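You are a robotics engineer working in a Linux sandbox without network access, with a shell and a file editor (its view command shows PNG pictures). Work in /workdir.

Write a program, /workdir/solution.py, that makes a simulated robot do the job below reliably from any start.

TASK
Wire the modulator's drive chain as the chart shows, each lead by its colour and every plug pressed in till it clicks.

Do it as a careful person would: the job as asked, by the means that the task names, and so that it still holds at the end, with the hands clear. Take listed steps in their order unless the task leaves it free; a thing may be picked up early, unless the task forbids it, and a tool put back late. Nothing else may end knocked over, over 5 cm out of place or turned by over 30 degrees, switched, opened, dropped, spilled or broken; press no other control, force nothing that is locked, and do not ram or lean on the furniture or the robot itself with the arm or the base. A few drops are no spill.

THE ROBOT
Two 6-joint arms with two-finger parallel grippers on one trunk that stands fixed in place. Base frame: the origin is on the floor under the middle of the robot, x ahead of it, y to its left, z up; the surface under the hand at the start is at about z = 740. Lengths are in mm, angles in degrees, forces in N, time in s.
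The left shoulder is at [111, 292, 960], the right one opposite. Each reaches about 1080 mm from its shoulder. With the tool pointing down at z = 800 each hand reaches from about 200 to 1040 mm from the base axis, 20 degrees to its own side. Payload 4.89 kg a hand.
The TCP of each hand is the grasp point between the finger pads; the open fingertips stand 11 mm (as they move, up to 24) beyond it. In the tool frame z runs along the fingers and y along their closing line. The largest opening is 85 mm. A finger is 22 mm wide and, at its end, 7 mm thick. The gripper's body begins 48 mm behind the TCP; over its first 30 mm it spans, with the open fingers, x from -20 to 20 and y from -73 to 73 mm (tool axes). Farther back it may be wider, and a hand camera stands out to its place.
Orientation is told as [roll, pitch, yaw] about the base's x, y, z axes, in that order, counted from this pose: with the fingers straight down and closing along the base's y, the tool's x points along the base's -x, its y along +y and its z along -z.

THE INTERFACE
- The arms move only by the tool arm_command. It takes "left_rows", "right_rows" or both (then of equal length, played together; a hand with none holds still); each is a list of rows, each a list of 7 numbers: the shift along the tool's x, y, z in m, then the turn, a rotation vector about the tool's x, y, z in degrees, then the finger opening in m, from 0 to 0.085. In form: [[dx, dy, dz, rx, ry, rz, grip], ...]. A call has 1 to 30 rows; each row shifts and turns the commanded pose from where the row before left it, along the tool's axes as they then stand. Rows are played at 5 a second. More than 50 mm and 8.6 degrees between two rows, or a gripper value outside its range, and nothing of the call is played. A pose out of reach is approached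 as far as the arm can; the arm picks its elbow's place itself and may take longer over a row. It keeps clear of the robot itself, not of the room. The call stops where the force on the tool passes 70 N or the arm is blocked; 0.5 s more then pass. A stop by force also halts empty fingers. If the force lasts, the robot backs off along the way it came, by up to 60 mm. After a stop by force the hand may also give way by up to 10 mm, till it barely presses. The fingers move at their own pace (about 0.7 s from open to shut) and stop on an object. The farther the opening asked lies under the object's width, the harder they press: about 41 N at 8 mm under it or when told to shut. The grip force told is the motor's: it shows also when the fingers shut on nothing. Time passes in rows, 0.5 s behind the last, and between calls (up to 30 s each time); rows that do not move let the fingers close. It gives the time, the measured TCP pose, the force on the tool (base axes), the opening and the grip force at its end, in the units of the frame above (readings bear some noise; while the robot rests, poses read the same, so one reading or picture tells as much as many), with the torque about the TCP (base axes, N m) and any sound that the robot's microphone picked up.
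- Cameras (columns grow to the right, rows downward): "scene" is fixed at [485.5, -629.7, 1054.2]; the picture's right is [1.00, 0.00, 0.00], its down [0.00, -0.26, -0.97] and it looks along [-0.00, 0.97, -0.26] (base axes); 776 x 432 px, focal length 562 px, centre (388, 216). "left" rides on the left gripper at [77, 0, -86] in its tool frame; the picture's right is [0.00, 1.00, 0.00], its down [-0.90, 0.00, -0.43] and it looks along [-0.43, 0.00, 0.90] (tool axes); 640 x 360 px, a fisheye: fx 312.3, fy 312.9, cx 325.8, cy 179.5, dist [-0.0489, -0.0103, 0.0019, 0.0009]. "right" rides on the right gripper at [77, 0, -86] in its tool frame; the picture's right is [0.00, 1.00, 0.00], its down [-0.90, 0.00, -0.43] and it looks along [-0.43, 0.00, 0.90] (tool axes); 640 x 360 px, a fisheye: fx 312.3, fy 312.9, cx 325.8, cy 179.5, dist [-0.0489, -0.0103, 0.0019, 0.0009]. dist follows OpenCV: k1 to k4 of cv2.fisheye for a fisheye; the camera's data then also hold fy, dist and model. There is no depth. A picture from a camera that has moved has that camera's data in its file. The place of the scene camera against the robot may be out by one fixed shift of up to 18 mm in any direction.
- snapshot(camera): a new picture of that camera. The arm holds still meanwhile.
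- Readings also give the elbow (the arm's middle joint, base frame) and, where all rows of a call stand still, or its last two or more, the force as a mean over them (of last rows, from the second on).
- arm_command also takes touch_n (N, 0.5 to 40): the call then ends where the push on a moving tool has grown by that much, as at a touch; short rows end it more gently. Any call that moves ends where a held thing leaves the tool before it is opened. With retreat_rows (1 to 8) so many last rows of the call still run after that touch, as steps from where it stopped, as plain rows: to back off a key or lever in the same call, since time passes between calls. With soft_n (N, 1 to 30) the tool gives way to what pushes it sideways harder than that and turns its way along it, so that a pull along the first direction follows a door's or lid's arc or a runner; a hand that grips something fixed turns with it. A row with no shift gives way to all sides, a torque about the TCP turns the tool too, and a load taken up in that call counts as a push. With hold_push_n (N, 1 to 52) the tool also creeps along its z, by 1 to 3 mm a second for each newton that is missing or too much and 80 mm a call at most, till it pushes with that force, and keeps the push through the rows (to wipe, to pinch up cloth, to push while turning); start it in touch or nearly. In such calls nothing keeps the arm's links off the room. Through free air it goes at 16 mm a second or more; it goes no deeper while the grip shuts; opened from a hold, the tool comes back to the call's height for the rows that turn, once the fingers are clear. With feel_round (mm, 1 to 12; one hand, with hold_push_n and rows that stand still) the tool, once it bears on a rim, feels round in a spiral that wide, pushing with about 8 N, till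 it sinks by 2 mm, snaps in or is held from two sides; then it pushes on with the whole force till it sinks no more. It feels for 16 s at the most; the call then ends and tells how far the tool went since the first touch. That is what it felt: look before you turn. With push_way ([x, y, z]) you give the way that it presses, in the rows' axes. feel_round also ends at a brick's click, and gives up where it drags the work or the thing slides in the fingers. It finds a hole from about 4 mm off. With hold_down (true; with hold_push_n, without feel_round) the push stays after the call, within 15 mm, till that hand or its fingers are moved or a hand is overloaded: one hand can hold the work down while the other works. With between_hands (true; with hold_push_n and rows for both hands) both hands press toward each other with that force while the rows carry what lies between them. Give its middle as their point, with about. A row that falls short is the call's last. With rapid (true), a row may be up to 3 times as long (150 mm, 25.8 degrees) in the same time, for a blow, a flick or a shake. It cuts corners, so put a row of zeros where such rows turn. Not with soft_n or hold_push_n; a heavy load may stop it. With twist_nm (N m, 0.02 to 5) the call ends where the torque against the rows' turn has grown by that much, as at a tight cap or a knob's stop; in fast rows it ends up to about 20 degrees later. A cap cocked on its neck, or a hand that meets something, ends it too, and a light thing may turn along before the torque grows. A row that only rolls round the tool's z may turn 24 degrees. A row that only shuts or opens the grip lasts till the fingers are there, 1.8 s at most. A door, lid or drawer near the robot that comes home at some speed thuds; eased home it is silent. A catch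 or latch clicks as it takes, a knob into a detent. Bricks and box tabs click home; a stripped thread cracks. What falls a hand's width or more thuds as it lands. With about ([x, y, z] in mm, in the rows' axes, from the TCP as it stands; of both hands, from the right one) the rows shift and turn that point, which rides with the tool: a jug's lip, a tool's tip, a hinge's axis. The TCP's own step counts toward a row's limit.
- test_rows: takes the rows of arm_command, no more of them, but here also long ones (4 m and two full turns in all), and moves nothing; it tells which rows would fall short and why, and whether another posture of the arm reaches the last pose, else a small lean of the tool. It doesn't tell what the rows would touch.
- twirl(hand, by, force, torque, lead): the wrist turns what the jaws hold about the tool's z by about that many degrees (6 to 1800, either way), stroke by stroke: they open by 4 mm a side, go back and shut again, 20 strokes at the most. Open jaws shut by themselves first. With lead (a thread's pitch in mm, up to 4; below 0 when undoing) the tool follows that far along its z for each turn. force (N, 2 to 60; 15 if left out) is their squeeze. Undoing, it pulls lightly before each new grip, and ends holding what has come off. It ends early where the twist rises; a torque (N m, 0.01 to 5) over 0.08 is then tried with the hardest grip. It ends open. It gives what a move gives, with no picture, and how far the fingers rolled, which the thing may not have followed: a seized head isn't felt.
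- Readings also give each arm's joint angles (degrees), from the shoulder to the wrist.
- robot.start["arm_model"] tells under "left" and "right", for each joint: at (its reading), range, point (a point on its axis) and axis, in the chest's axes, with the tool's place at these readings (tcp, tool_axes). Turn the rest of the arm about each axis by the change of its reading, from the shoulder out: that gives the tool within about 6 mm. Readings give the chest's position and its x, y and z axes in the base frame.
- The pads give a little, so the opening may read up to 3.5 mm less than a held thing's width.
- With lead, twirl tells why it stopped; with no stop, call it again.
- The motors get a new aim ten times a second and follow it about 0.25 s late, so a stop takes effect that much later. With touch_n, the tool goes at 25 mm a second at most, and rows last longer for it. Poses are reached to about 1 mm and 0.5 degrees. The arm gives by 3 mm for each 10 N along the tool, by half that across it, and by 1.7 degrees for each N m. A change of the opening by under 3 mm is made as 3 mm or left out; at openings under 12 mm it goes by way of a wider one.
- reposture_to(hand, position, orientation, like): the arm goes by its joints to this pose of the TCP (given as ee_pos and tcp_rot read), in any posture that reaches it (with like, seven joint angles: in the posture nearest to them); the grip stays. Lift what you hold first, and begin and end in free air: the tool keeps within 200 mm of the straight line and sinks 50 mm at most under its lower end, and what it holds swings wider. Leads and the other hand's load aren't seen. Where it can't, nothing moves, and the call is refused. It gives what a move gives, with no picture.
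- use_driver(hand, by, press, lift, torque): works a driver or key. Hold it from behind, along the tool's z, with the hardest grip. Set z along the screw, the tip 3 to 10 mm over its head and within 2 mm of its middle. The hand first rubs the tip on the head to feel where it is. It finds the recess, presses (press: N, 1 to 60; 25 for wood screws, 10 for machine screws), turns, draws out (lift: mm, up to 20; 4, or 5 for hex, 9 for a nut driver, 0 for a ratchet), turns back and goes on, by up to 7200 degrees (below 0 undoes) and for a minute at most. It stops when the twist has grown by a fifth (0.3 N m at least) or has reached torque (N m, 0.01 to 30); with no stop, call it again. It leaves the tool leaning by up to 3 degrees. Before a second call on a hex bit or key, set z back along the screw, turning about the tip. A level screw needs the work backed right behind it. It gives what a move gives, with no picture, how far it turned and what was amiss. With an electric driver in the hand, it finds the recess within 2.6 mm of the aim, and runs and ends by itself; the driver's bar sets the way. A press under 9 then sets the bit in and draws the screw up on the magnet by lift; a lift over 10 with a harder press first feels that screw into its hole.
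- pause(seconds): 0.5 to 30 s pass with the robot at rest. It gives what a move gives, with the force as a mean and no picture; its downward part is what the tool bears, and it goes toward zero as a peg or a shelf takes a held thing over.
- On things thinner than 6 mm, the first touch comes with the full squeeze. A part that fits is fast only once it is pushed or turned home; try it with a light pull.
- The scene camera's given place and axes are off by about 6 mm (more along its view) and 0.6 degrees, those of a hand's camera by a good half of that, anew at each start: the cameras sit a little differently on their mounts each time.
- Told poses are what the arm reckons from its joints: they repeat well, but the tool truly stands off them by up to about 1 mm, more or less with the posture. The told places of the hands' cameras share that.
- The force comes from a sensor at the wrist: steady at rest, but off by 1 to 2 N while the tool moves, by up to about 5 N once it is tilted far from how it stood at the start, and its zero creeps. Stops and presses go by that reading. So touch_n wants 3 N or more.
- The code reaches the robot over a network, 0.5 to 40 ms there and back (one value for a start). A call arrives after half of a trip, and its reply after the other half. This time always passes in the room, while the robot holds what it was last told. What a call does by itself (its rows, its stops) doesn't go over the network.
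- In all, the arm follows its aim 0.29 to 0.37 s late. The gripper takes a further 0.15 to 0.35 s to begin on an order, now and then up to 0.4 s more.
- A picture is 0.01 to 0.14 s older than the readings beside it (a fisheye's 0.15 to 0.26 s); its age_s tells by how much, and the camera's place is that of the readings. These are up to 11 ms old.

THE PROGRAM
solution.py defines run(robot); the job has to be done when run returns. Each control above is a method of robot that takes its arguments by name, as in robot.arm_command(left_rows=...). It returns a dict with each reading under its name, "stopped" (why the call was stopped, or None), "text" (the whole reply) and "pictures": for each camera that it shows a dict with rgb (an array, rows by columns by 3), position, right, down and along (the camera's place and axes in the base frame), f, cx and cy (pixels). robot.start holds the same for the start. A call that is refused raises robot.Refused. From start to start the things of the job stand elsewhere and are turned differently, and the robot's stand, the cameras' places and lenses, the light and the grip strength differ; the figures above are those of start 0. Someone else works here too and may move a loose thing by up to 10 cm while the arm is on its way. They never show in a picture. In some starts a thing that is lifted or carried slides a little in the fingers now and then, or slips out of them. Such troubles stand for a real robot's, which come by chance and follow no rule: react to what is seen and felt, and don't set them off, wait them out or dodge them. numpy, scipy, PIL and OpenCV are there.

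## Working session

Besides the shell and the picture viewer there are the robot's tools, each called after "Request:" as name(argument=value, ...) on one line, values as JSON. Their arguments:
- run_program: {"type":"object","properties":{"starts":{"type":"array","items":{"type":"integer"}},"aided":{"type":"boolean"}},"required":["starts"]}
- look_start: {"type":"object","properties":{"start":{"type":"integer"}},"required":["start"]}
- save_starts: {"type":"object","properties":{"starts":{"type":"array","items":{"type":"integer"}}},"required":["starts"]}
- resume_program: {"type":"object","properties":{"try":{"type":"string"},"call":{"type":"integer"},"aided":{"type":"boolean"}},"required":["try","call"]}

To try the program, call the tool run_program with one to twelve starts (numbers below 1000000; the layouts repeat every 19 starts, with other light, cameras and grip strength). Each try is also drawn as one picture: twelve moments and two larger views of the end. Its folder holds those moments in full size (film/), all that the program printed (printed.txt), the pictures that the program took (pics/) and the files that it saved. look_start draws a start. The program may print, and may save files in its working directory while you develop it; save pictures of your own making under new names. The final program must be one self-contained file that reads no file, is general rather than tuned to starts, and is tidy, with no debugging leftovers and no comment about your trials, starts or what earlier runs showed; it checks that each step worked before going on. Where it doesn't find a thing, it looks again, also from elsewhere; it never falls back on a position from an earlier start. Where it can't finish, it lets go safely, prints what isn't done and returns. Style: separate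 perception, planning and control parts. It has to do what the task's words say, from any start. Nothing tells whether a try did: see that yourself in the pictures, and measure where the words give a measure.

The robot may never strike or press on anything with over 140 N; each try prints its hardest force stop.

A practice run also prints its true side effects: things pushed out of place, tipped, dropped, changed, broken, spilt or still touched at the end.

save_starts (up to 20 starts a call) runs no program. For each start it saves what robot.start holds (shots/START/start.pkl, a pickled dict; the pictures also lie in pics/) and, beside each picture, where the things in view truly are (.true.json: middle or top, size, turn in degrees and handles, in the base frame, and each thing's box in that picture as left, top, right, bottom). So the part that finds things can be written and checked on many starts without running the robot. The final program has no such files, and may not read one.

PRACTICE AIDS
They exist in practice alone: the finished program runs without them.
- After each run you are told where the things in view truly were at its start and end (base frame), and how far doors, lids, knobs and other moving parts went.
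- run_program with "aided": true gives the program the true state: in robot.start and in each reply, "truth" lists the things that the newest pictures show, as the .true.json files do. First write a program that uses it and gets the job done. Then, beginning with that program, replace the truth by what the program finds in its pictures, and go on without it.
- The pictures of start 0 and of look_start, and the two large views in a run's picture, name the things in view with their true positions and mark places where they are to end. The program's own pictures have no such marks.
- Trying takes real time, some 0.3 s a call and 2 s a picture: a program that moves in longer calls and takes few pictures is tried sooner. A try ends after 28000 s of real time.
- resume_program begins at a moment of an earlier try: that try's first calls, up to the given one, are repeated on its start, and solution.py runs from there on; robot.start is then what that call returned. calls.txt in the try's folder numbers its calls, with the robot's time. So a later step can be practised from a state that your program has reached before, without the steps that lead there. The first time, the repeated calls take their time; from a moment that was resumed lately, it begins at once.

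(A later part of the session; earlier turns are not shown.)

View /workdir/tmp/scenes0.png

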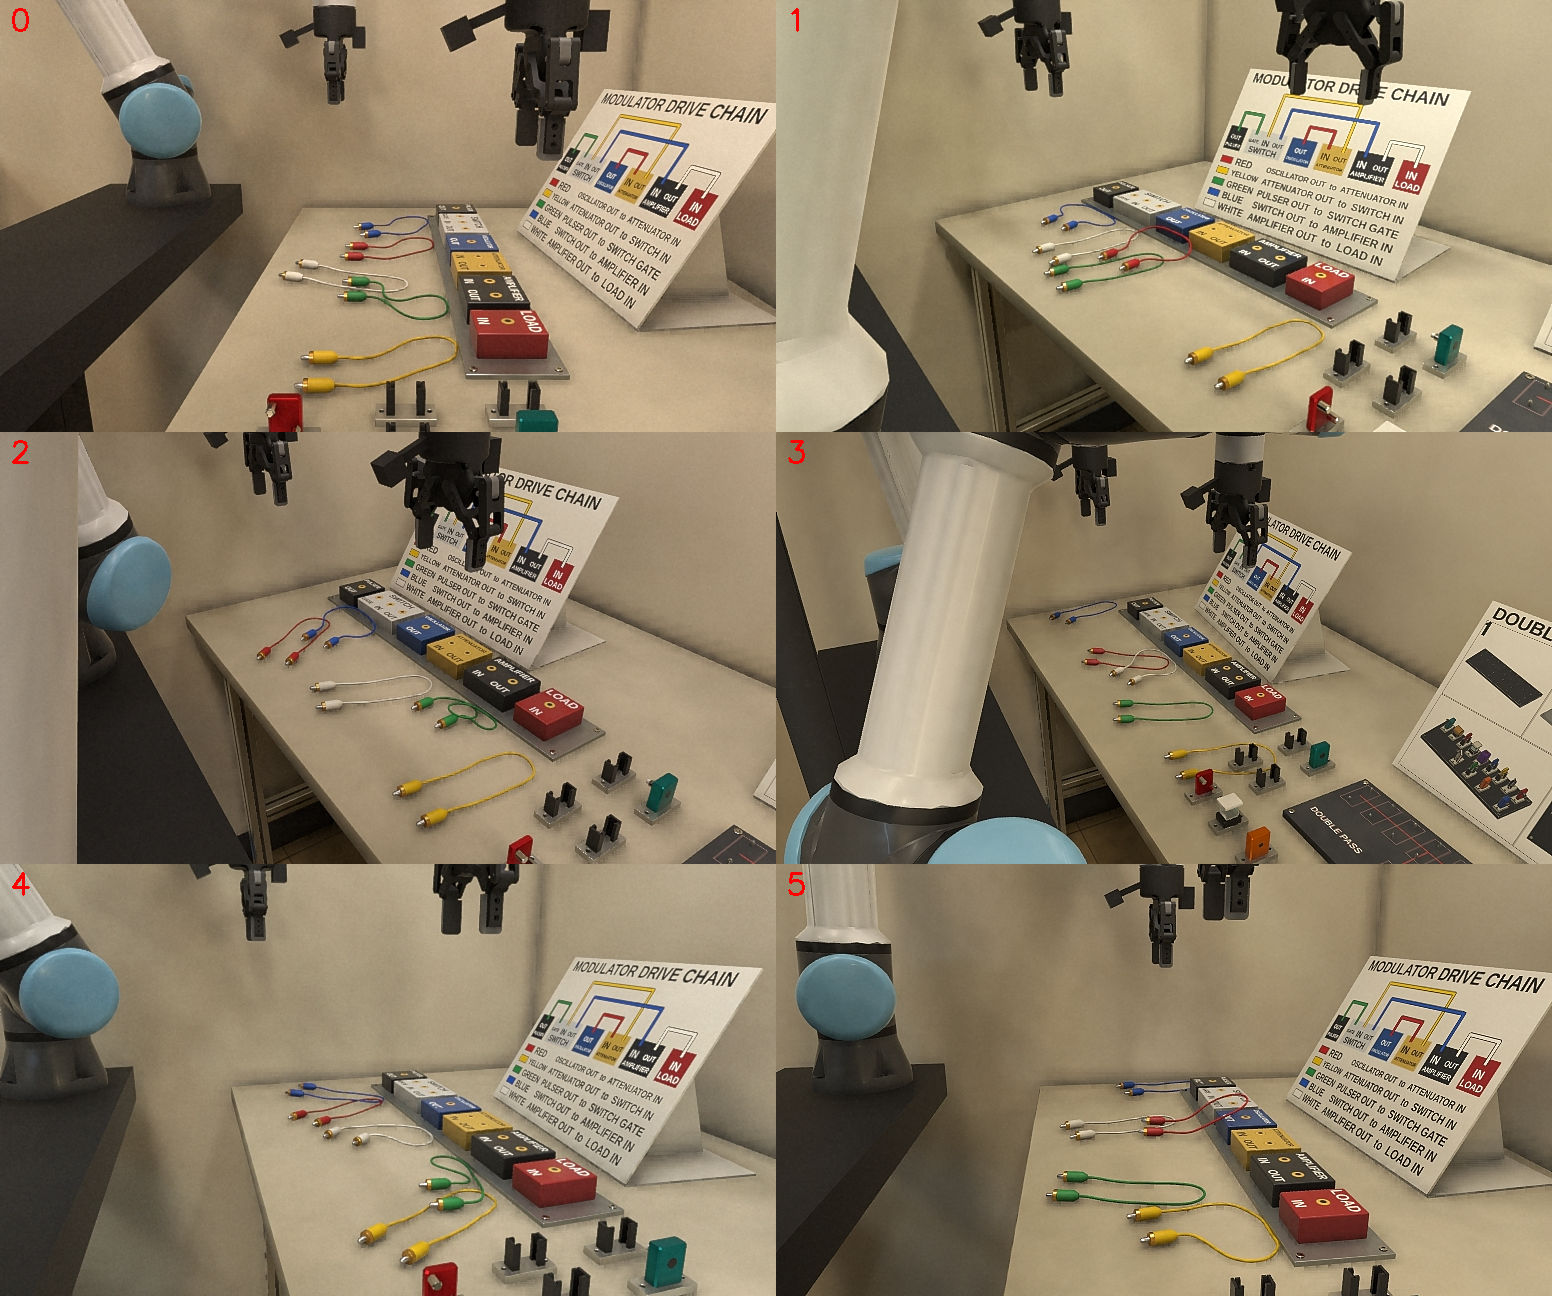

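View /workdir/tmp/scenes1.png

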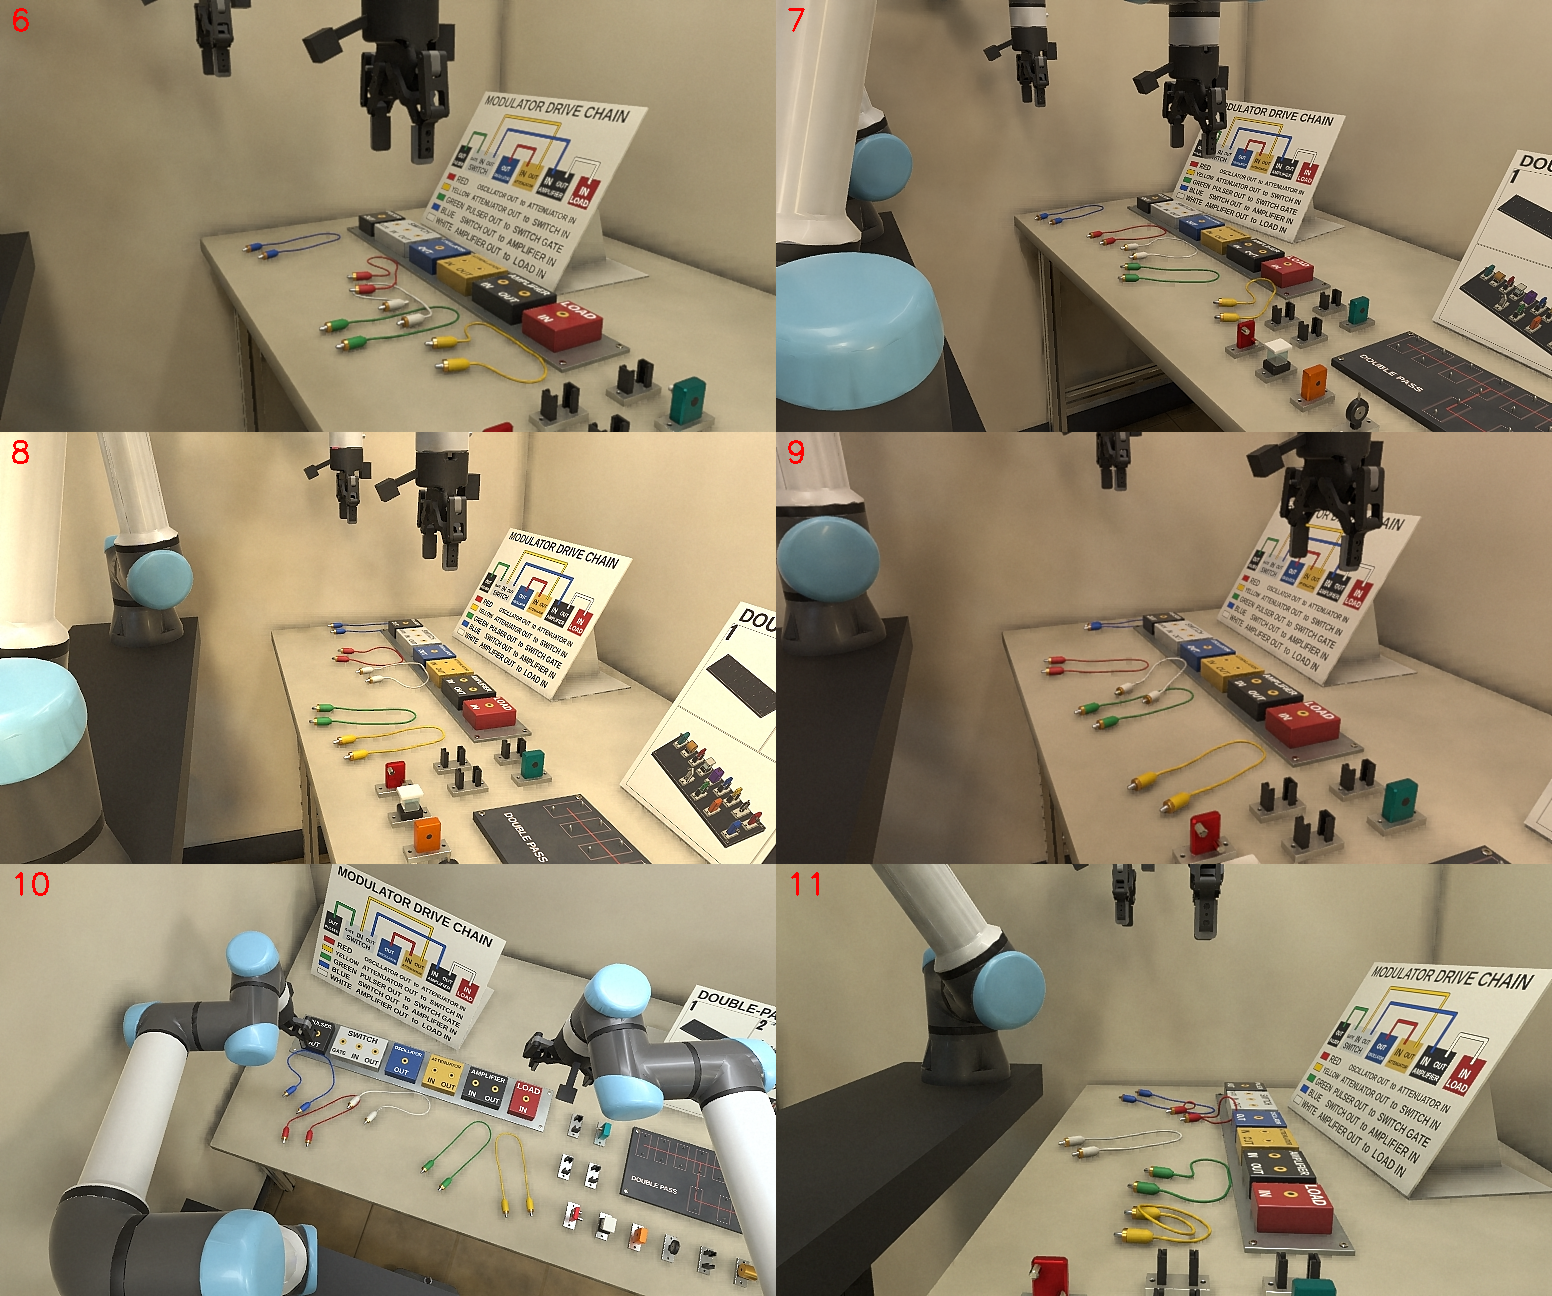

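View /workdir/tmp/scenes2.png

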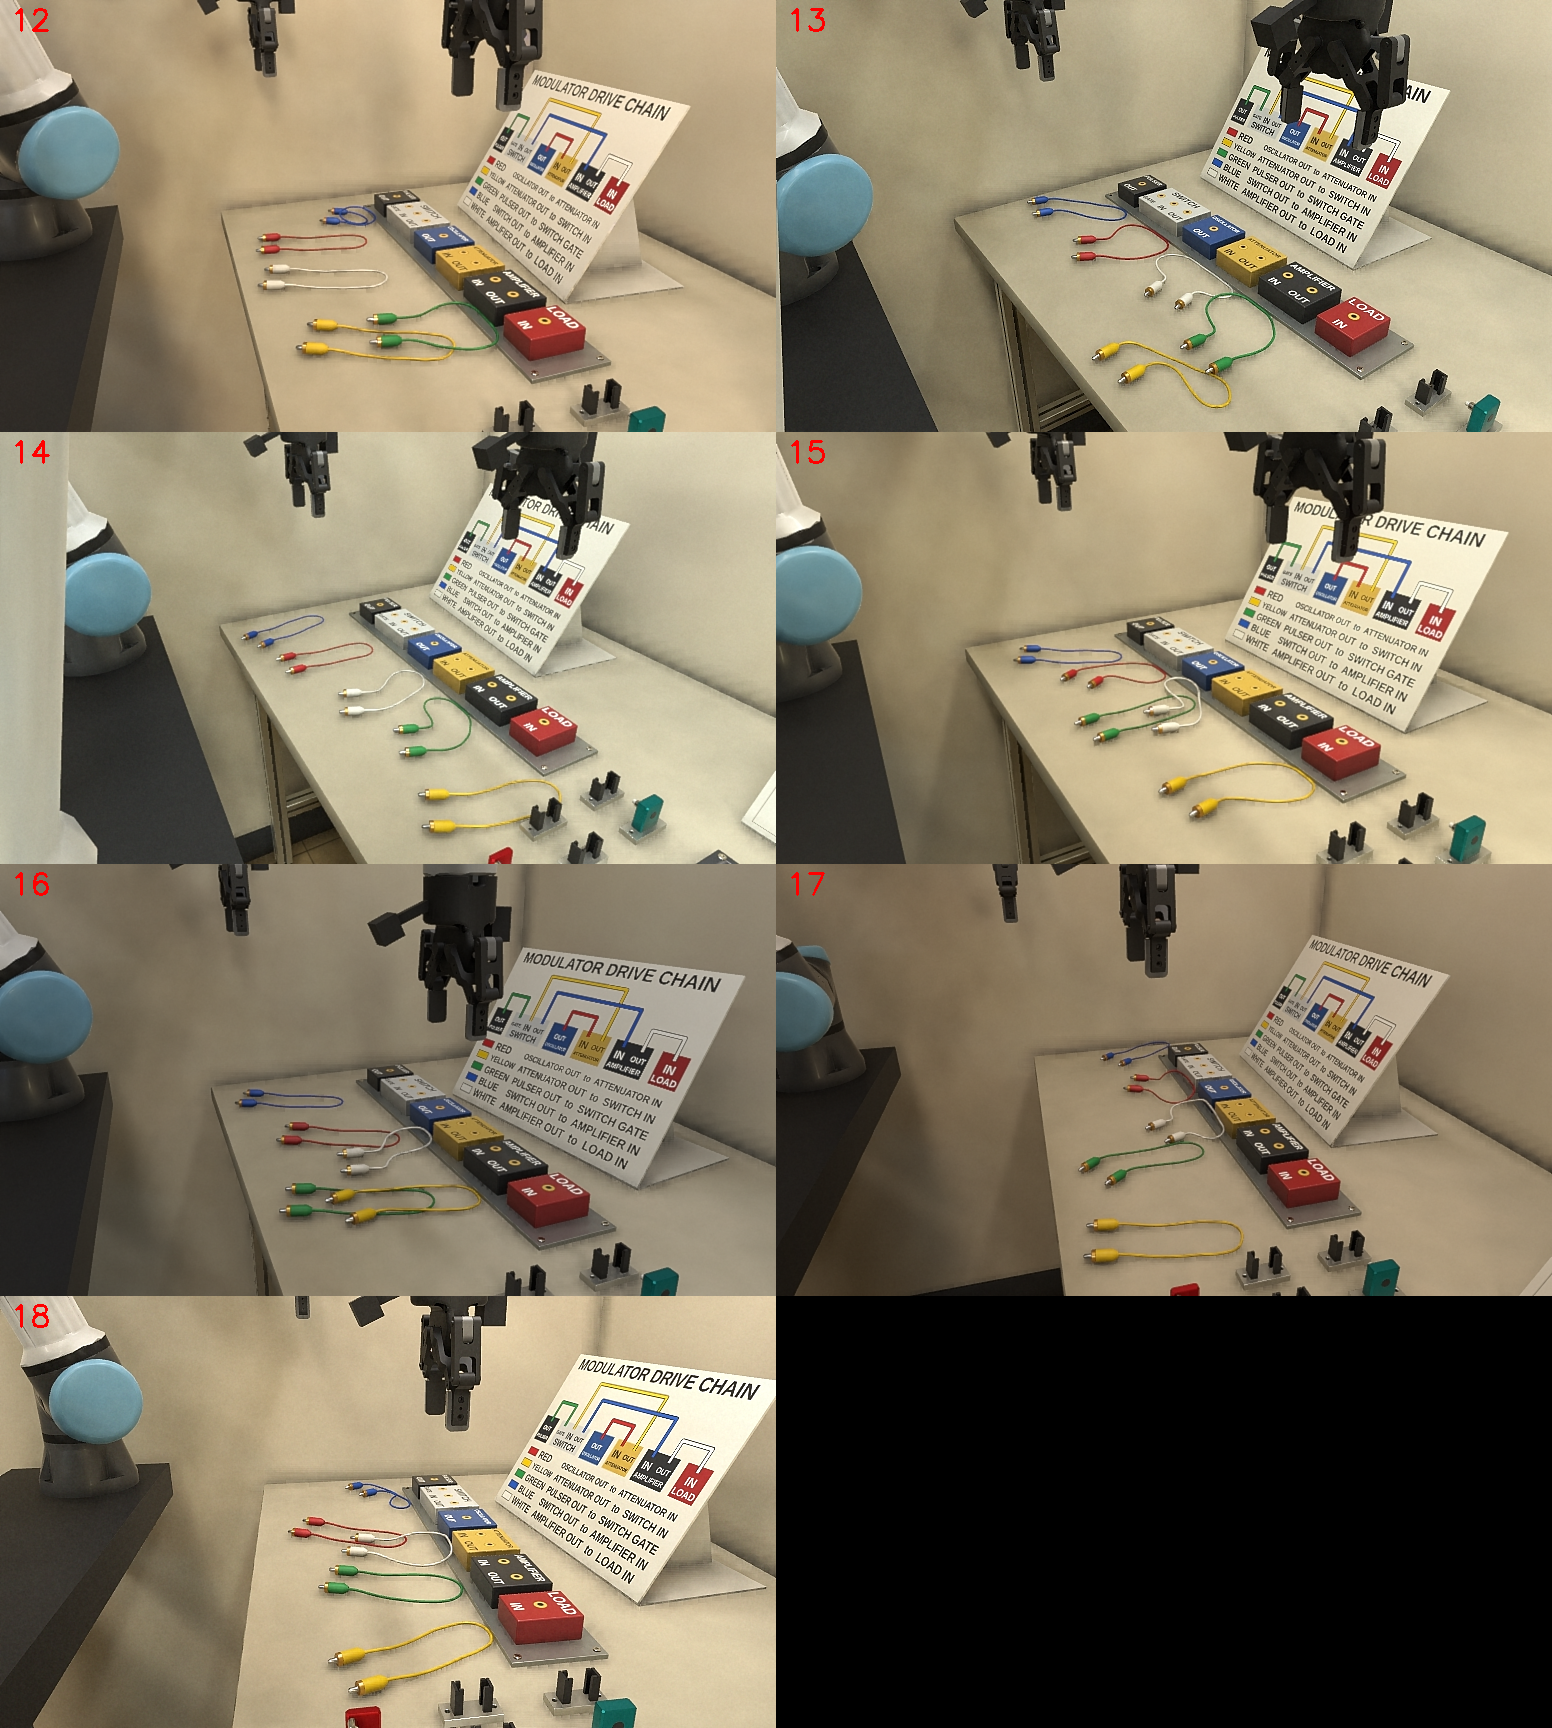

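```bash
cd /workdir; python3 -c "
import json,pickle,numpy as np
for i in range(19):
    s=pickle.load(open(f'shots/{i}/start.pkl','rb'))
    th={}
    for c in ['scene','left','right']:
        for t in json.load(open(f'shots/{i}/pics/000_{c}.true.json'))['things']:
            th[(t['name'],tuple(t['centre']))]=t
    print(i,s['left_ee_pos'],s['right_ee_pos'],s['chest position'],s['arm_model']['left']['point'][0])
    print('   ',' '.join('%s(%d,%d,%d;%d,%d)'%(k[0][0].upper(),*k[1],t['yaw'],t['tilt']) for k,t in th.items() if 'plug' in k[0]))
    print('   ',[ (k[0],k[1],t.get('yaw')) for k,t in th.items() if 'coax' not in k[0]])
"
```

```text
0 [386.0, 406.5, 991.3] [627.0, -80.9, 975.4] [-0.0, -0.0, 960.0] [60.0, 420.0, 0.0]
    B(432,406,747;-74,90) B(447,356,747;-74,90) R(426,285,747;-95,90) R(422,231,747;-95,90) W(354,194,747;-107,90) W(338,142,747;-107,90) G(435,123,747;-92,90) G(433,69,747;-92,90) Y(409,-94,747;-88,90) Y(411,-147,747;-88,90)
    [('slotted holder', (598.0, -190.0, 757.0), -90.0)]
1 [502.0, 407.9, 994.5] [616.3, -83.2, 1033.5] [0.2, -0.1, 960.1] [60.0, 420.0, 0.0]
    B(503,428,747;-75,90) B(517,376,747;-75,90) R(504,228,747;-85,90) R(509,174,747;-85,90) W(433,314,747;-89,90) W(435,260,747;-89,90) G(411,227,747;-99,90) G(403,173,747;-99,90) Y(433,-71,747;-94,90) Y(430,-124,747;-94,90)
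    [('slotted holder', (648.0, -190.0, 757.0), -90.0)]
2 [441.8, 505.9, 984.0] [471.4, 50.4, 1007.8] [0.0, -0.0, 960.0] [60.0, 420.0, 0.0]
    B(449,407,747;-67,90) B(470,359,747;-67,90) R(354,387,747;-52,90) R(388,344,747;-52,90) W(391,240,747;-107,90) W(375,189,747;-107,90) G(492,116,747;-88,90) G(493,62,747;-88,90) Y(371,-18,747;-94,90) Y(367,-72,747;-94,90)
    [('slotted holder', (498.0, -140.0, 757.0), -90.0)]
3 [470.1, 500.8, 1023.2] [556.3, 68.0, 1047.4] [0.1, -0.1, 959.8] [60.0, 420.0, 0.0]
    B(400,626,747;-59,90) B(427,582,747;-59,90) R(423,397,747;-124,90) R(393,352,747;-124,90) W(426,285,747;-69,90) W(445,235,747;-69,90) G(389,165,747;-112,90) G(369,115,747;-112,90) Y(403,-23,747;-97,90) Y(396,-77,747;-97,90)
    [('slotted holder', (598.0, -90.0, 757.0), -90.0)]
4 [383.3, 408.5, 1040.1] [560.0, -26.0, 1051.2] [0.1, 0.1, 960.0] [60.0, 420.0, 0.0]
    B(482,512,747;-126,90) B(449,468,747;-126,90) R(430,323,747;-58,90) R(461,279,747;-57,90) W(464,219,747;-51,90) W(498,177,747;-51,90) G(540,-1,747;-99,90) G(532,-54,747;-99,90) Y(432,-94,747;-60,90) Y(459,-140,747;-60,90)
    [('slotted holder', (548.0, -190.0, 757.0), -90.0)]
5 [564.2, 428.8, 1000.5] [560.4, -7.8, 1074.6] [0.1, -0.1, 959.9] [60.0, 420.0, 0.0]
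    B(507,535,747;-76,90) B(520,484,747;-76,90) R(533,310,747;-102,90) R(522,258,747;-102,90) W(401,308,747;-73,90) W(417,256,747;-73,90) G(401,104,747;-103,90) G(389,51,747;-103,90) Y(479,-10,747;-81,90) Y(487,-63,747;-81,90)
    [('slotted holder', (548.0, -190.0, 757.0), -90.0)]
6 [449.2, 334.5, 1063.2] [560.0, -29.4, 990.7] [0.0, -0.2, 959.9] [60.0, 420.0, 0.0]
    B(509,449,747;-74,90) B(524,398,747;-74,90) R(624,233,747;-109,90) R(606,182,747;-109,90) W(618,110,747;-89,90) W(619,57,747;-89,90) G(524,87,747;-89,90) G(526,33,747;-89,90) Y(622,-13,747;-108,90) Y(606,-65,747;-108,90)
    [('slotted holder', (648.0, -190.0, 757.0), -90.0)]
7 [466.4, 448.3, 1036.4] [557.0, -56.0, 1011.1] [-0.1, -0.1, 959.8] [60.0, 420.0, 0.0]
    B(487,512,747;-70,90) B(505,462,747;-70,90) R(548,329,747;-83,90) R(555,275,747;-83,90) W(582,221,747;-97,90) W(575,168,747;-97,90) G(536,124,747;-120,90) G(509,78,747;-120,90) Y(605,-92,747;-122,90) Y(577,-138,747;-122,90)
    [('end mirror', (548.0, -227.0, 763.0), -90.0)]
8 [522.3, 444.8, 1042.6] [553.2, -91.6, 1045.6] [0.0, 0.2, 960.0] [60.0, 420.0, 0.0]
    B(504,555,747;-92,90) B(501,503,747;-92,90) R(492,353,747;-114,90) R(470,304,747;-114,90) W(505,220,747;-81,90) W(514,167,747;-81,90) G(390,60,747;-103,90) G(378,8,747;-103,90) Y(405,-71,747;-82,90) Y(412,-124,747;-82,90)
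    [('slotted holder', (548.0, -190.0, 757.0), -90.0)]
9 [556.5, 422.1, 1048.2] [653.0, -87.5, 985.9] [0.0, -0.1, 960.1] [60.0, 420.0, 0.0]
    B(529,528,747;-83,90) B(524,511,747;-90,90) R(410,333,747;-104,90) R(397,280,747;-104,90) W(487,159,747;-57,90) W(517,114,747;-57,90) G(417,109,747;-75,90) G(431,57,747;-75,90) Y(431,-97,747;-70,90) Y(450,-148,747;-70,90)
    [('slotted holder', (648.0, -190.0, 757.0), -90.0)]
10 [502.2, 442.8, 989.9] [555.4, -74.5, 1081.4] [-0.1, 0.0, 959.9] [60.0, 420.0, 0.0]
    B(464,455,747;-121,90) B(437,410,747;-121,90) R(365,424,747;-80,90) R(375,371,747;-80,90) W(487,306,747;-115,90) W(465,257,747;-115,90) G(399,100,747;-117,90) G(374,52,747;-117,90) Y(367,-87,747;-68,90) Y(387,-137,747;-68,90)
    [('slotted holder', (598.0, -190.0, 757.0), -90.0)]
11 [336.9, 498.1, 1077.3] [469.7, 67.3, 1046.0] [0.1, -0.0, 959.9] [60.0, 420.0, 0.0]
    B(367,534,747;-120,90) B(340,488,747;-120,90) R(435,409,747;-64,89) R(460,361,747;-63,90) W(285,226,747;-58,90) W(314,180,747;-58,90) G(419,112,747;-107,90) G(403,61,747;-107,90) Y(407,-8,747;-95,90) Y(403,-59,747;-95,90)
    [('slotted holder', (448.0, -140.0, 757.0), -90.0)]
12 [428.3, 485.0, 1031.0] [559.8, -29.2, 1053.5] [-0.2, -0.0, 960.1] [60.0, 420.0, 0.0]
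    B(552,524,747;-121,90) B(525,479,747;-121,90) R(405,436,747;-101,90) R(395,383,747;-101,90) W(397,302,747;-108,90) W(380,251,747;-108,90) G(499,104,747;-104,90) G(486,52,747;-104,90) Y(423,116,747;-116,90) Y(399,68,747;-116,90)
    [('slotted holder', (548.0, -140.0, 757.0), -90.0)]
13 [470.4, 442.8, 1024.0] [556.6, -66.5, 1058.3] [-0.0, 0.0, 959.8] [60.0, 420.0, 0.0]
    B(490,543,747;-104,90) B(477,492,747;-104,90) R(493,358,747;-119,90) R(466,311,747;-119,90) W(507,170,747;-70,90) W(525,119,747;-70,90) G(482,41,747;-91,90) G(481,-13,747;-91,90) Y(380,89,747;-84,90) Y(386,35,747;-84,90)
    [('slotted holder', (548.0, -190.0, 757.0), -90.0)]
14 [430.2, 359.7, 1023.8] [557.5, -55.2, 1049.8] [-0.0, -0.3, 960.0] [60.0, 420.0, 0.0]
    B(329,479,747;-69,90) B(348,429,747;-69,90) R(364,354,747;-90,90) R(364,300,747;-90,90) W(417,181,747;-112,90) W(397,132,747;-112,90) G(448,49,747;-110,90) G(429,-1,747;-110,90) Y(408,-87,747;-117,90) Y(384,-135,747;-117,90)
    [('slotted holder', (598.0, -190.0, 757.0), -90.0)]
15 [483.9, 429.0, 1021.4] [552.7, -91.8, 1041.6] [-0.1, 0.0, 960.1] [60.0, 420.0, 0.0]
    B(441,497,747;-118,90) B(415,450,747;-118,90) R(459,348,747;-60,90) R(487,301,747;-60,90) W(528,168,747;-105,90) W(514,116,747;-105,90) G(428,191,747;-84,90) G(433,137,747;-84,90) Y(454,-8,747;-81,90) Y(462,-62,747;-81,90)
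    [('slotted holder', (548.0, -190.0, 757.0), -90.0)]
16 [389.9, 403.0, 1054.3] [559.7, -12.0, 975.4] [0.0, 0.1, 960.1] [60.0, 420.0, 0.0]
    B(407,489,747;-114,90) B(386,440,747;-114,90) R(445,300,747;-116,90) R(422,251,747;-116,90) W(494,172,747;-102,90) W(483,119,747;-102,90) G(402,95,747;-110,90) G(384,44,747;-110,90) Y(442,55,747;-80,90) Y(451,2,747;-80,90)
    [('slotted holder', (548.0, -190.0, 757.0), -90.0)]
17 [423.8, 367.0, 1074.8] [559.5, -34.5, 1061.8] [0.1, -0.0, 960.1] [60.0, 420.0, 0.0]
    B(597,512,747;-54,90) B(628,468,747;-54,90) R(639,374,747;-116,90) R(616,325,747;-116,90) W(620,169,747;-69,90) W(639,118,747;-69,90) G(496,76,747;-55,90) G(527,32,747;-55,90) Y(493,-64,747;-101,90) Y(483,-117,747;-101,90)
    [('slotted holder', (648.0, -190.0, 757.0), -90.0)]
18 [429.5, 455.3, 1077.3] [559.8, -20.8, 983.8] [-0.1, -0.1, 960.2] [60.0, 420.0, 0.0]
    B(517,513,747;-66,90) B(539,464,747;-66,90) R(429,321,747;-116,90) R(405,272,747;-116,90) W(501,234,747;-109,90) W(483,183,747;-109,90) G(461,120,747;-109,90) G(444,70,747;-109,90) Y(446,-90,747;-73,90) Y(462,-141,747;-73,90)
    [('slotted holder', (548.0, -190.0, 757.0), -90.0)]
```

```bash
cd /workdir; mkdir -p dev; cat > dev/base0.py <<'EOF'
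import numpy as np, cv2, pickle, time
from scipy.spatial.transform import Rotation as Rot
R0=np.diag([-1.,1,-1])
def rpy2R(r): return Rot.from_euler('xyz',r,degrees=True).as_matrix()@R0
class Arm:
    def __init__(s,robot,side):
        s.robot=robot; s.side=side; s.upd(robot.start); s.grip=0.085
    def upd(s,r):
        s.r=r; s.p=np.array(r[s.side+'_ee_pos'],float); s.R=rpy2R(r[s.side+'_tcp_rot'])
    def rows(s,p,R,step=45.,ang=8.,grip=None):
        if grip is not None: s.grip=grip
        p=np.array(p,float)
        rv=Rot.from_matrix(s.R.T@R).as_rotvec(degrees=True)
        n=int(max(1,np.ceil(np.linalg.norm(p-s.p)/step),np.ceil(np.linalg.norm(rv)/ang)))
        rows=[];Rc=s.R.copy()
        for i in range(n):
            rows.append([*(Rc.T@(p-s.p)/n/1000),*(rv/n),s.grip])
            Rc=Rc@Rot.from_rotvec(rv/n,degrees=True).as_matrix()
        return [[float(v) for v in r] for r in rows]
    def go(s,p,R,step=45.,ang=8.,grip=None,**kw):
        rows=s.rows(p,R,step,ang,grip)
        for i in range(0,len(rows),30):
            t=time.time()
            r=s.robot.arm_command(**{s.side+'_rows':rows[i:i+30]},**kw); s.upd(r)
            print(s.side,'go',len(rows),np.round(p,1),'->',s.p,r[s.side+'_tcp_rot'],'F',r[s.side+'_wrist_force'],'w',r[s.side+'_width'],r['stopped'],list(r.get('pictures',{})),'t',r['t'],'real %.1f'%(time.time()-t))
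            if r['stopped']: break
        return r
    def snap(s,name=None):
        t=time.time()
        r=s.robot.snapshot(camera=s.side)
        print('snap',r['t'] if 't' in r else None,'real %.1f'%(time.time()-t))
        if name: pickle.dump(r,open(name+'.pkl','wb'))
        return r
EOF
cat dev/base0.py > solution.py; cat >> solution.py <<'EOF'
def run(robot):
    L=Arm(robot,'left'); Rr=Arm(robot,'right')
    r=Rr.go([450,-350,1050],rpy2R([0,0,0]))
    print(r['text']); print(r.keys())
    L.go([520,200,1000],rpy2R([0,25,0])); r=L.snap('a'); print(r['text']); print(r.keys())
    L.go([640,330,830],rpy2R([0,20,0])); L.snap('b')
    L.go([640,200,830],rpy2R([0,20,0])); L.snap('c')
    L.go([640,60,830],rpy2R([0,20,0])); L.snap('d')
    L.go([470,258,800],rpy2R([0,25,0])); L.snap('e')
    L.go([432,285,790],rpy2R([0,45,0]),grip=0.03); L.snap('f')
    robot.snapshot(camera='scene')
    L.go([500,200,900],rpy2R([0,-40,0]),grip=0.085); L.snap('g')
    robot.snapshot(camera='scene')
EOF
```

```text
(no output)
```

Request:
run_program(starts=[0], aided=true)

```text
start 0: the program ran to its end; ended at 15 s after 17 calls; force stops 0; side effects: none; picture: runs/003_start0/film.png
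truly, at the start (base frame, mm): blue coax lead middle [514.0, 434.0, 742.0]; blue coax plug middle [432.0, 406.0, 747.0], turned -74.0 degrees; blue coax plug middle [447.0, 356.0, 747.0], turned -74.0 degrees; red coax lead middle [508.0, 291.0, 742.0]; red coax plug middle [426.0, 285.0, 747.0], turned -95.0 degrees; red coax plug middle [422.0, 231.0, 747.0], turned -95.0 degrees; white coax lead middle [441.0, 138.0, 743.0]; white coax plug middle [354.0, 194.0, 747.0], turned -107.0 degrees; white coax plug middle [338.0, 142.0, 747.0], turned -107.0 degrees; green coax lead middle [508.0, 62.0, 743.0]; green coax plug middle [435.0, 123.0, 747.0], turned -92.0 degrees; green coax plug middle [433.0, 69.0, 747.0], turned -92.0 degrees; yellow coax lead middle [500.0, -88.0, 743.0]; yellow coax plug middle [409.0, -94.0, 747.0], turned -88.0 degrees; yellow coax plug middle [411.0, -147.0, 747.0], turned -88.0 degrees; slotted holder middle [598.0, -190.0, 757.0], turned -90.0 degrees
truly, at the end (base frame, mm): blue coax lead middle [514.0, 434.0, 742.0]; blue coax plug middle [432.0, 406.0, 747.0], turned -74.0 degrees; blue coax plug middle [447.0, 356.0, 747.0], turned -74.0 degrees; red coax lead middle [508.0, 291.0, 742.0]; red coax plug middle [426.0, 285.0, 747.0], turned -95.0 degrees; red coax plug middle [422.0, 231.0, 747.0], turned -95.0 degrees; white coax lead middle [441.0, 138.0, 743.0]; white coax plug middle [354.0, 194.0, 747.0], turned -107.0 degrees; white coax plug middle [338.0, 142.0, 747.0], turned -107.0 degrees; green coax lead middle [508.0, 62.0, 743.0]; green coax plug middle [435.0, 123.0, 747.0], turned -92.0 degrees; green coax plug middle [433.0, 69.0, 747.0], turned -92.0 degrees; yellow coax lead middle [500.0, -88.0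, 743.0]; yellow coax plug middle [409.0, -94.0, 747.0], turned -88.0 degrees; yellow coax plug middle [411.0, -147.0, 747.0], turned -88.0 degrees; shutter block middle [398.0, -365.0, 763.0], turned -90.0 degrees
right go 8 [ 450 -350 1050] -> [ 449.8 -350.4 1049.5] [0.2, -0.2, 0.0] F [0.0, -0.1, -1.0] w 85.2 None [] t 2.3 real 1.0
t: 2.3
left_ee_pos: [386.1, 406.3, 991.4]
left_tcp_rot: [0.0, 0.0, 0.0]
left_wrist_force: [-0.1, 0.0, -0.1]
left_torque: [-0.01, -0.02, 0.02]
left_width: 85.2
left_gripper_force: 0.1
left_joint angles: [-21.9, -24.7, 0.0, 131.4, 106.7, 90.0, -21.9]
left_elbow: [-102.0, 347.0, 1345.9]
right_ee_pos: [449.8, -350.4, 1049.5]
right_tcp_rot: [0.2, -0.2, 0.0]
right_wrist_force: [0.0, -0.1, -1.0]
right_torque: [0.0, 0.01, 0.01]
right_width: 85.2
right_gripper_force: 0.0
right_joint angles: [-9.8, -15.3, 0.0, 116.9, 101.7, 89.8, -9.8]
right_elbow: [-49.9, -393.8, 1370.0]
right joints allow a turn about the tool's z of: [180.0, -160.0]
chest position: [-0.0, -0.1, 960.0]
chest axes: [[1.0, -0.0001, 0.0], [0.0001, 1.0, 0.0001], [0.0, -0.0001, 1.0]]
dict_keys(['stopped', 'text', 't', 'left_ee_pos', 'left_tcp_rot', 'left_wrist_force', 'left_torque', 'left_width', 'left_gripper_force', 'left_joint angles', 'left_elbow', 'right_ee_pos', 'right_tcp_rot', 'right_wrist_force', 'right_torque', 'right_width', 'right_gripper_force', 'right_joint angles', 'right_elbow', "right joints allow a turn about the tool's z of", 'chest position', 'chest axes', 'truth', 'pictures'])
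left go 6 [ 520  200 1000] -> [520.4 199.6 999.7] [0.1, 25.2, 0.2] F [-0.5, 0.6, -0.6] w 85.2 None [] t 4.2 real 0.8
snap None real 0.7
taken
dict_keys(['stopped', 'text', 'taken', 'truth', 'pictures'])
left go 6 [640 330 830] -> [640.8 330.7 829.9] [-0.1, 19.9, -0.1] F [-1.0, 0.1, -0.4] w 85.2 None [] t 6.2 real 0.8
snap None real 0.7
left go 3 [640 200 830] -> [639.1 199.  830.5] [0.1, 19.7, -0.1] F [-0.6, 0.5, -0.4] w 85.2 None [] t 7.5 real 0.6
snap None real 0.5
left go 4 [640  60 830] -> [640.2  60.2 830.1] [0.1, 20.2, 0.0] F [-0.3, 0.5, -0.1] w 85.2 None [] t 9.0 real 0.7
snap None real 0.6
left go 6 [470 258 800] -> [469.8 257.9 799.4] [-0.6, 24.8, 0.0] F [-0.5, 0.0, -0.4] w 85.2 None [] t 10.9 real 0.9
snap None real 0.5
left go 3 [432 285 790] -> [432.2 285.2 790.5] [0.6, 45.1, 0.3] F [-0.7, 0.2, -1.9] w 30.3 None [] t 12.3 real 0.6
snap None real 0.6
left go 11 [500 200 900] -> [500.  199.9 900.5] [0.0, -39.8, 0.1] F [1.3, -0.3, 0.3] w 84.9 None [] t 15.2 real 1.2
snap None real 0.6
```

```bash
cd /workdir; ls runs/003_start0 runs/003_start0/pics; cat runs/003_start0/calls.txt | cut -c1-200; python3 -c "
import cv2,numpy as np,glob
fs=sorted(glob.glob('runs/003_start0/pics/*left.png'))
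print(fs)
ims=[cv2.imread(f) for f in fs[-7:-1]]
cv2.imwrite('tmp/a.png',cv2.resize(np.vstack([np.hstack(ims[i:i+2]) for i in range(0,6,2)]),None,fx=1.3,fy=1.3,interpolation=cv2.INTER_CUBIC))
"
```

```text
runs/003_start0:
a.pkl
b.pkl
c.pkl
calls.txt
d.pkl
e.pkl
f.pkl
film
film.png
g.pkl
pics
printed.txt
solution.py

runs/003_start0/pics:
000_left.json
000_left.png
000_right.json
000_right.png
000_scene.json
000_scene.png
003_left.json
003_left.png
006_left.json
006_left.png
008_left.json
008_left.png
010_left.json
010_left.png
012_left.json
012_left.png
015_left.json
015_left.png
016_scene.json
016_scene.png
018_left.json
018_left.png
019_scene.json
019_scene.png
1 2.3 s arm_command
2 4.2 s arm_command
3 4.2 s snapshot
4 6.2 s arm_command
5 6.2 s snapshot
6 7.5 s arm_command
7 7.5 s snapshot
8 9.0 s arm_command
9 9.0 s snapshot
10 10.9 s arm_command
11 11.0 s snapshot
12 12.3 s arm_command
13 12.3 s snapshot
14 12.3 s snapshot
15 15.2 s arm_command
16 15.2 s snapshot
17 15.3 s snapshot
['runs/003_start0/pics/000_left.png', 'runs/003_start0/pics/003_left.png', 'runs/003_start0/pics/006_left.png', 'runs/003_start0/pics/008_left.png', 'runs/003_start0/pics/010_left.png', 'runs/003_start0/pics/012_left.png', 'runs/003_start0/pics/015_left.png', 'runs/003_start0/pics/018_left.png']
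```

View /workdir/tmp/a.png

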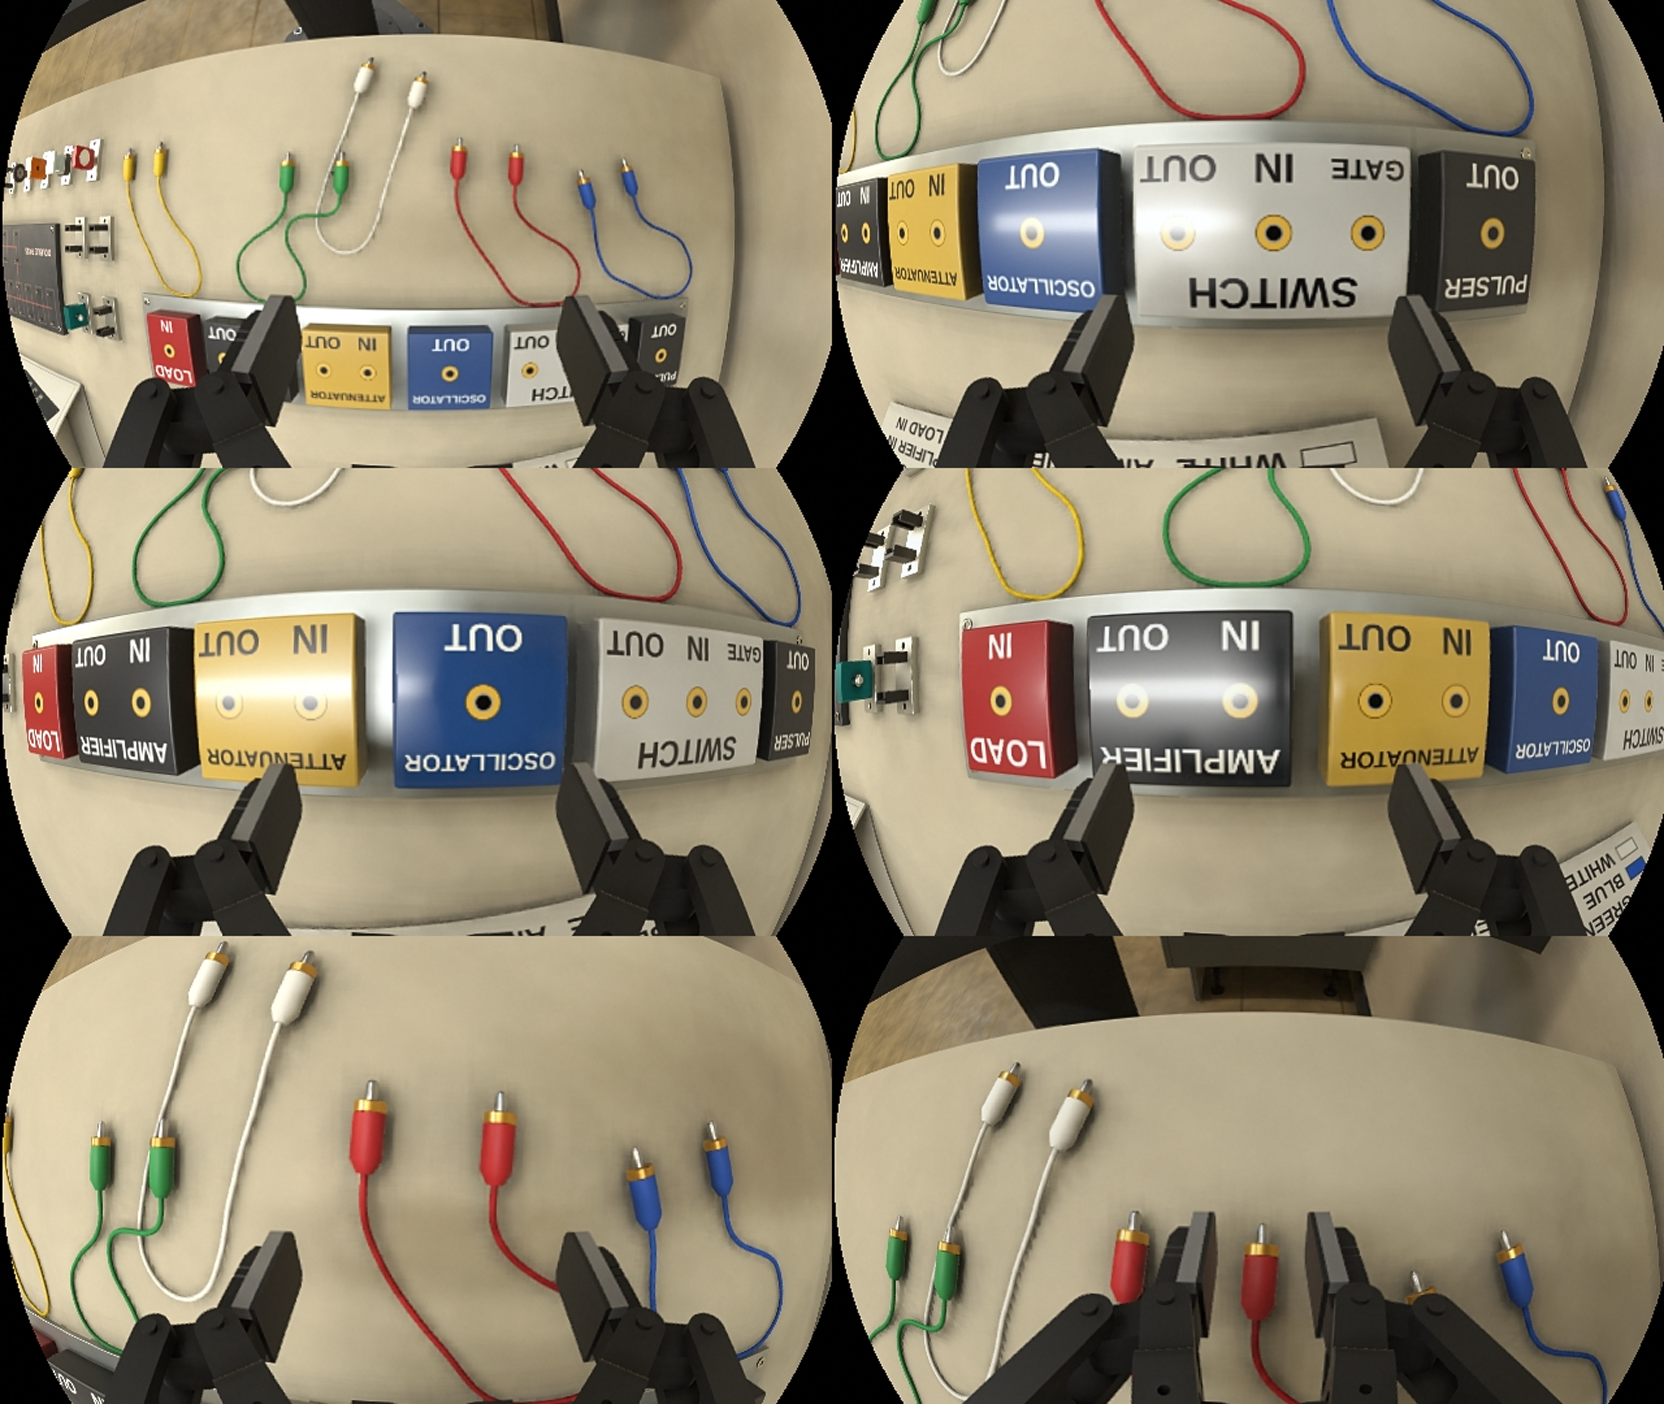

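```bash
cd /workdir; cat > dev/util.py <<'EOF'
import numpy as np, cv2, json, pickle
def loadpic(path):
    path=path.replace('.png','')
    d=json.load(open(path+'.json')); 
    for k in ('position','right','down','along','dist'):
        if k in d: d[k]=np.array(d[k],float)
    d['rgb']=cv2.imread(path+'.png')[:,:,::-1].copy()
    return d
def project(pic,P):
    P=np.asarray(P,float)-pic['position']
    x,y,z=P@pic['right'],P@pic['down'],P@pic['along']
    if pic.get('model')=='fisheye':
        r=np.hypot(x,y)+1e-9; th=np.arctan2(r,z); k=pic['dist']; t2=th*th
        d=th*(1+t2*(k[0]+t2*(k[1]+t2*(k[2]+t2*k[3]))))
        return np.stack([pic['cx']+pic['f']*d*x/r,pic['cy']+pic['fy']*d*y/r],-1)
    return np.stack([pic['cx']+pic['f']*x/z,pic['cy']+pic['f']*y/z],-1)
def ortho(pic,x0,x1,y0,y1,z,s):
    # picture: right = -y, down = -x  (as the robot sees it)
    xs=np.arange(x1,x0,-1/s); ys=np.arange(y1,y0,-1/s)
    X,Y=np.meshgrid(xs,ys,indexing='ij')
    uv=project(pic,np.stack([X,Y,np.full_like(X,z)],-1)).astype(np.float32)
    return cv2.remap(pic['rgb'],uv[...,0],uv[...,1],cv2.INTER_CUBIC)
def save(name,rgb): cv2.imwrite(name,np.ascontiguousarray(rgb[:,:,::-1]))
def ray(pic,uv):
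    uv=np.asarray(uv,float)
    a=(uv[...,0]-pic['cx'])/pic['f']; b=(uv[...,1]-pic['cy'])/pic.get('fy',pic['f'])
    if pic.get('model')=='fisheye':
        d=np.hypot(a,b)+1e-12; th=d.copy(); k=pic['dist']
        for _ in range(20):
            t2=th*th; th=d/(1+t2*(k[0]+t2*(k[1]+t2*(k[2]+t2*k[3]))))
        v=np.stack([np.sin(th)*a/d,np.sin(th)*b/d,np.cos(th)],-1)
    else:
        v=np.stack([a,b,np.ones_like(a)],-1); v/=np.linalg.norm(v,axis=-1,keepdims=True)
    return v@np.array([pic['right'],pic['down'],pic['along']])
def tri(pics,uvs):
    A=np.zeros((3,3));b=np.zeros(3)
    for p,u in zip(pics,uvs):
        d=ray(p,u); M=np.eye(3)-np.outer(d,d); A+=M; b+=M@p['position']
    return np.linalg.solve(A,b)
EOF
python3 -c "
import sys; sys.path.insert(0,'dev')
from util import *
P={n:loadpic(f'runs/003_start0/pics/{n:03d}_left') for n in (3,6,8,10,12,15,18)}
f=lambda x,y,c,r:((x-832*c)/1.3,(y-468*r)/1.3)
print(tri([P[6],P[8]],[f(1031,233,1,0),f(483,702,0,1)]))
print(tri([P[6],P[8]],[f(1178,233,1,0),f(636,702,0,1)]))
print(tri([P[10],P[8]],[f(1375,701,1,1),f(229,702,0,1)]))
print(tri([P[10],P[8]],[f(1456,701,1,1),f(311,702,0,1)]))
ims=[ortho(P[n],560,680,-110,490,772,2.6) for n in (6,8,10)]
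save('tmp/a.png',np.vstack(ims))
ims=[ortho(P[n],395,460,215,300,747,9) for n in (12,15)]
save('tmp/b.png',np.hstack(ims))
print(pickle.load(open('runs/003_start0/e.pkl','rb'))['truth'][4])
"
```

```text
[614.52135483 224.25307064 769.53461434]
[614.66186437 298.35297231 770.6012772 ]
[613.78529246 111.16027843 772.19081014]
[613.88069661 151.4951315  772.39255895]
{'name': 'red coax plug', 'centre': [426.0, 285.0, 747.0], 'size': [14.0, 14.0, 40.0], 'yaw': -95.0, 'tilt': 90, 'foot_top_z': [740.0, 754.0]}
```

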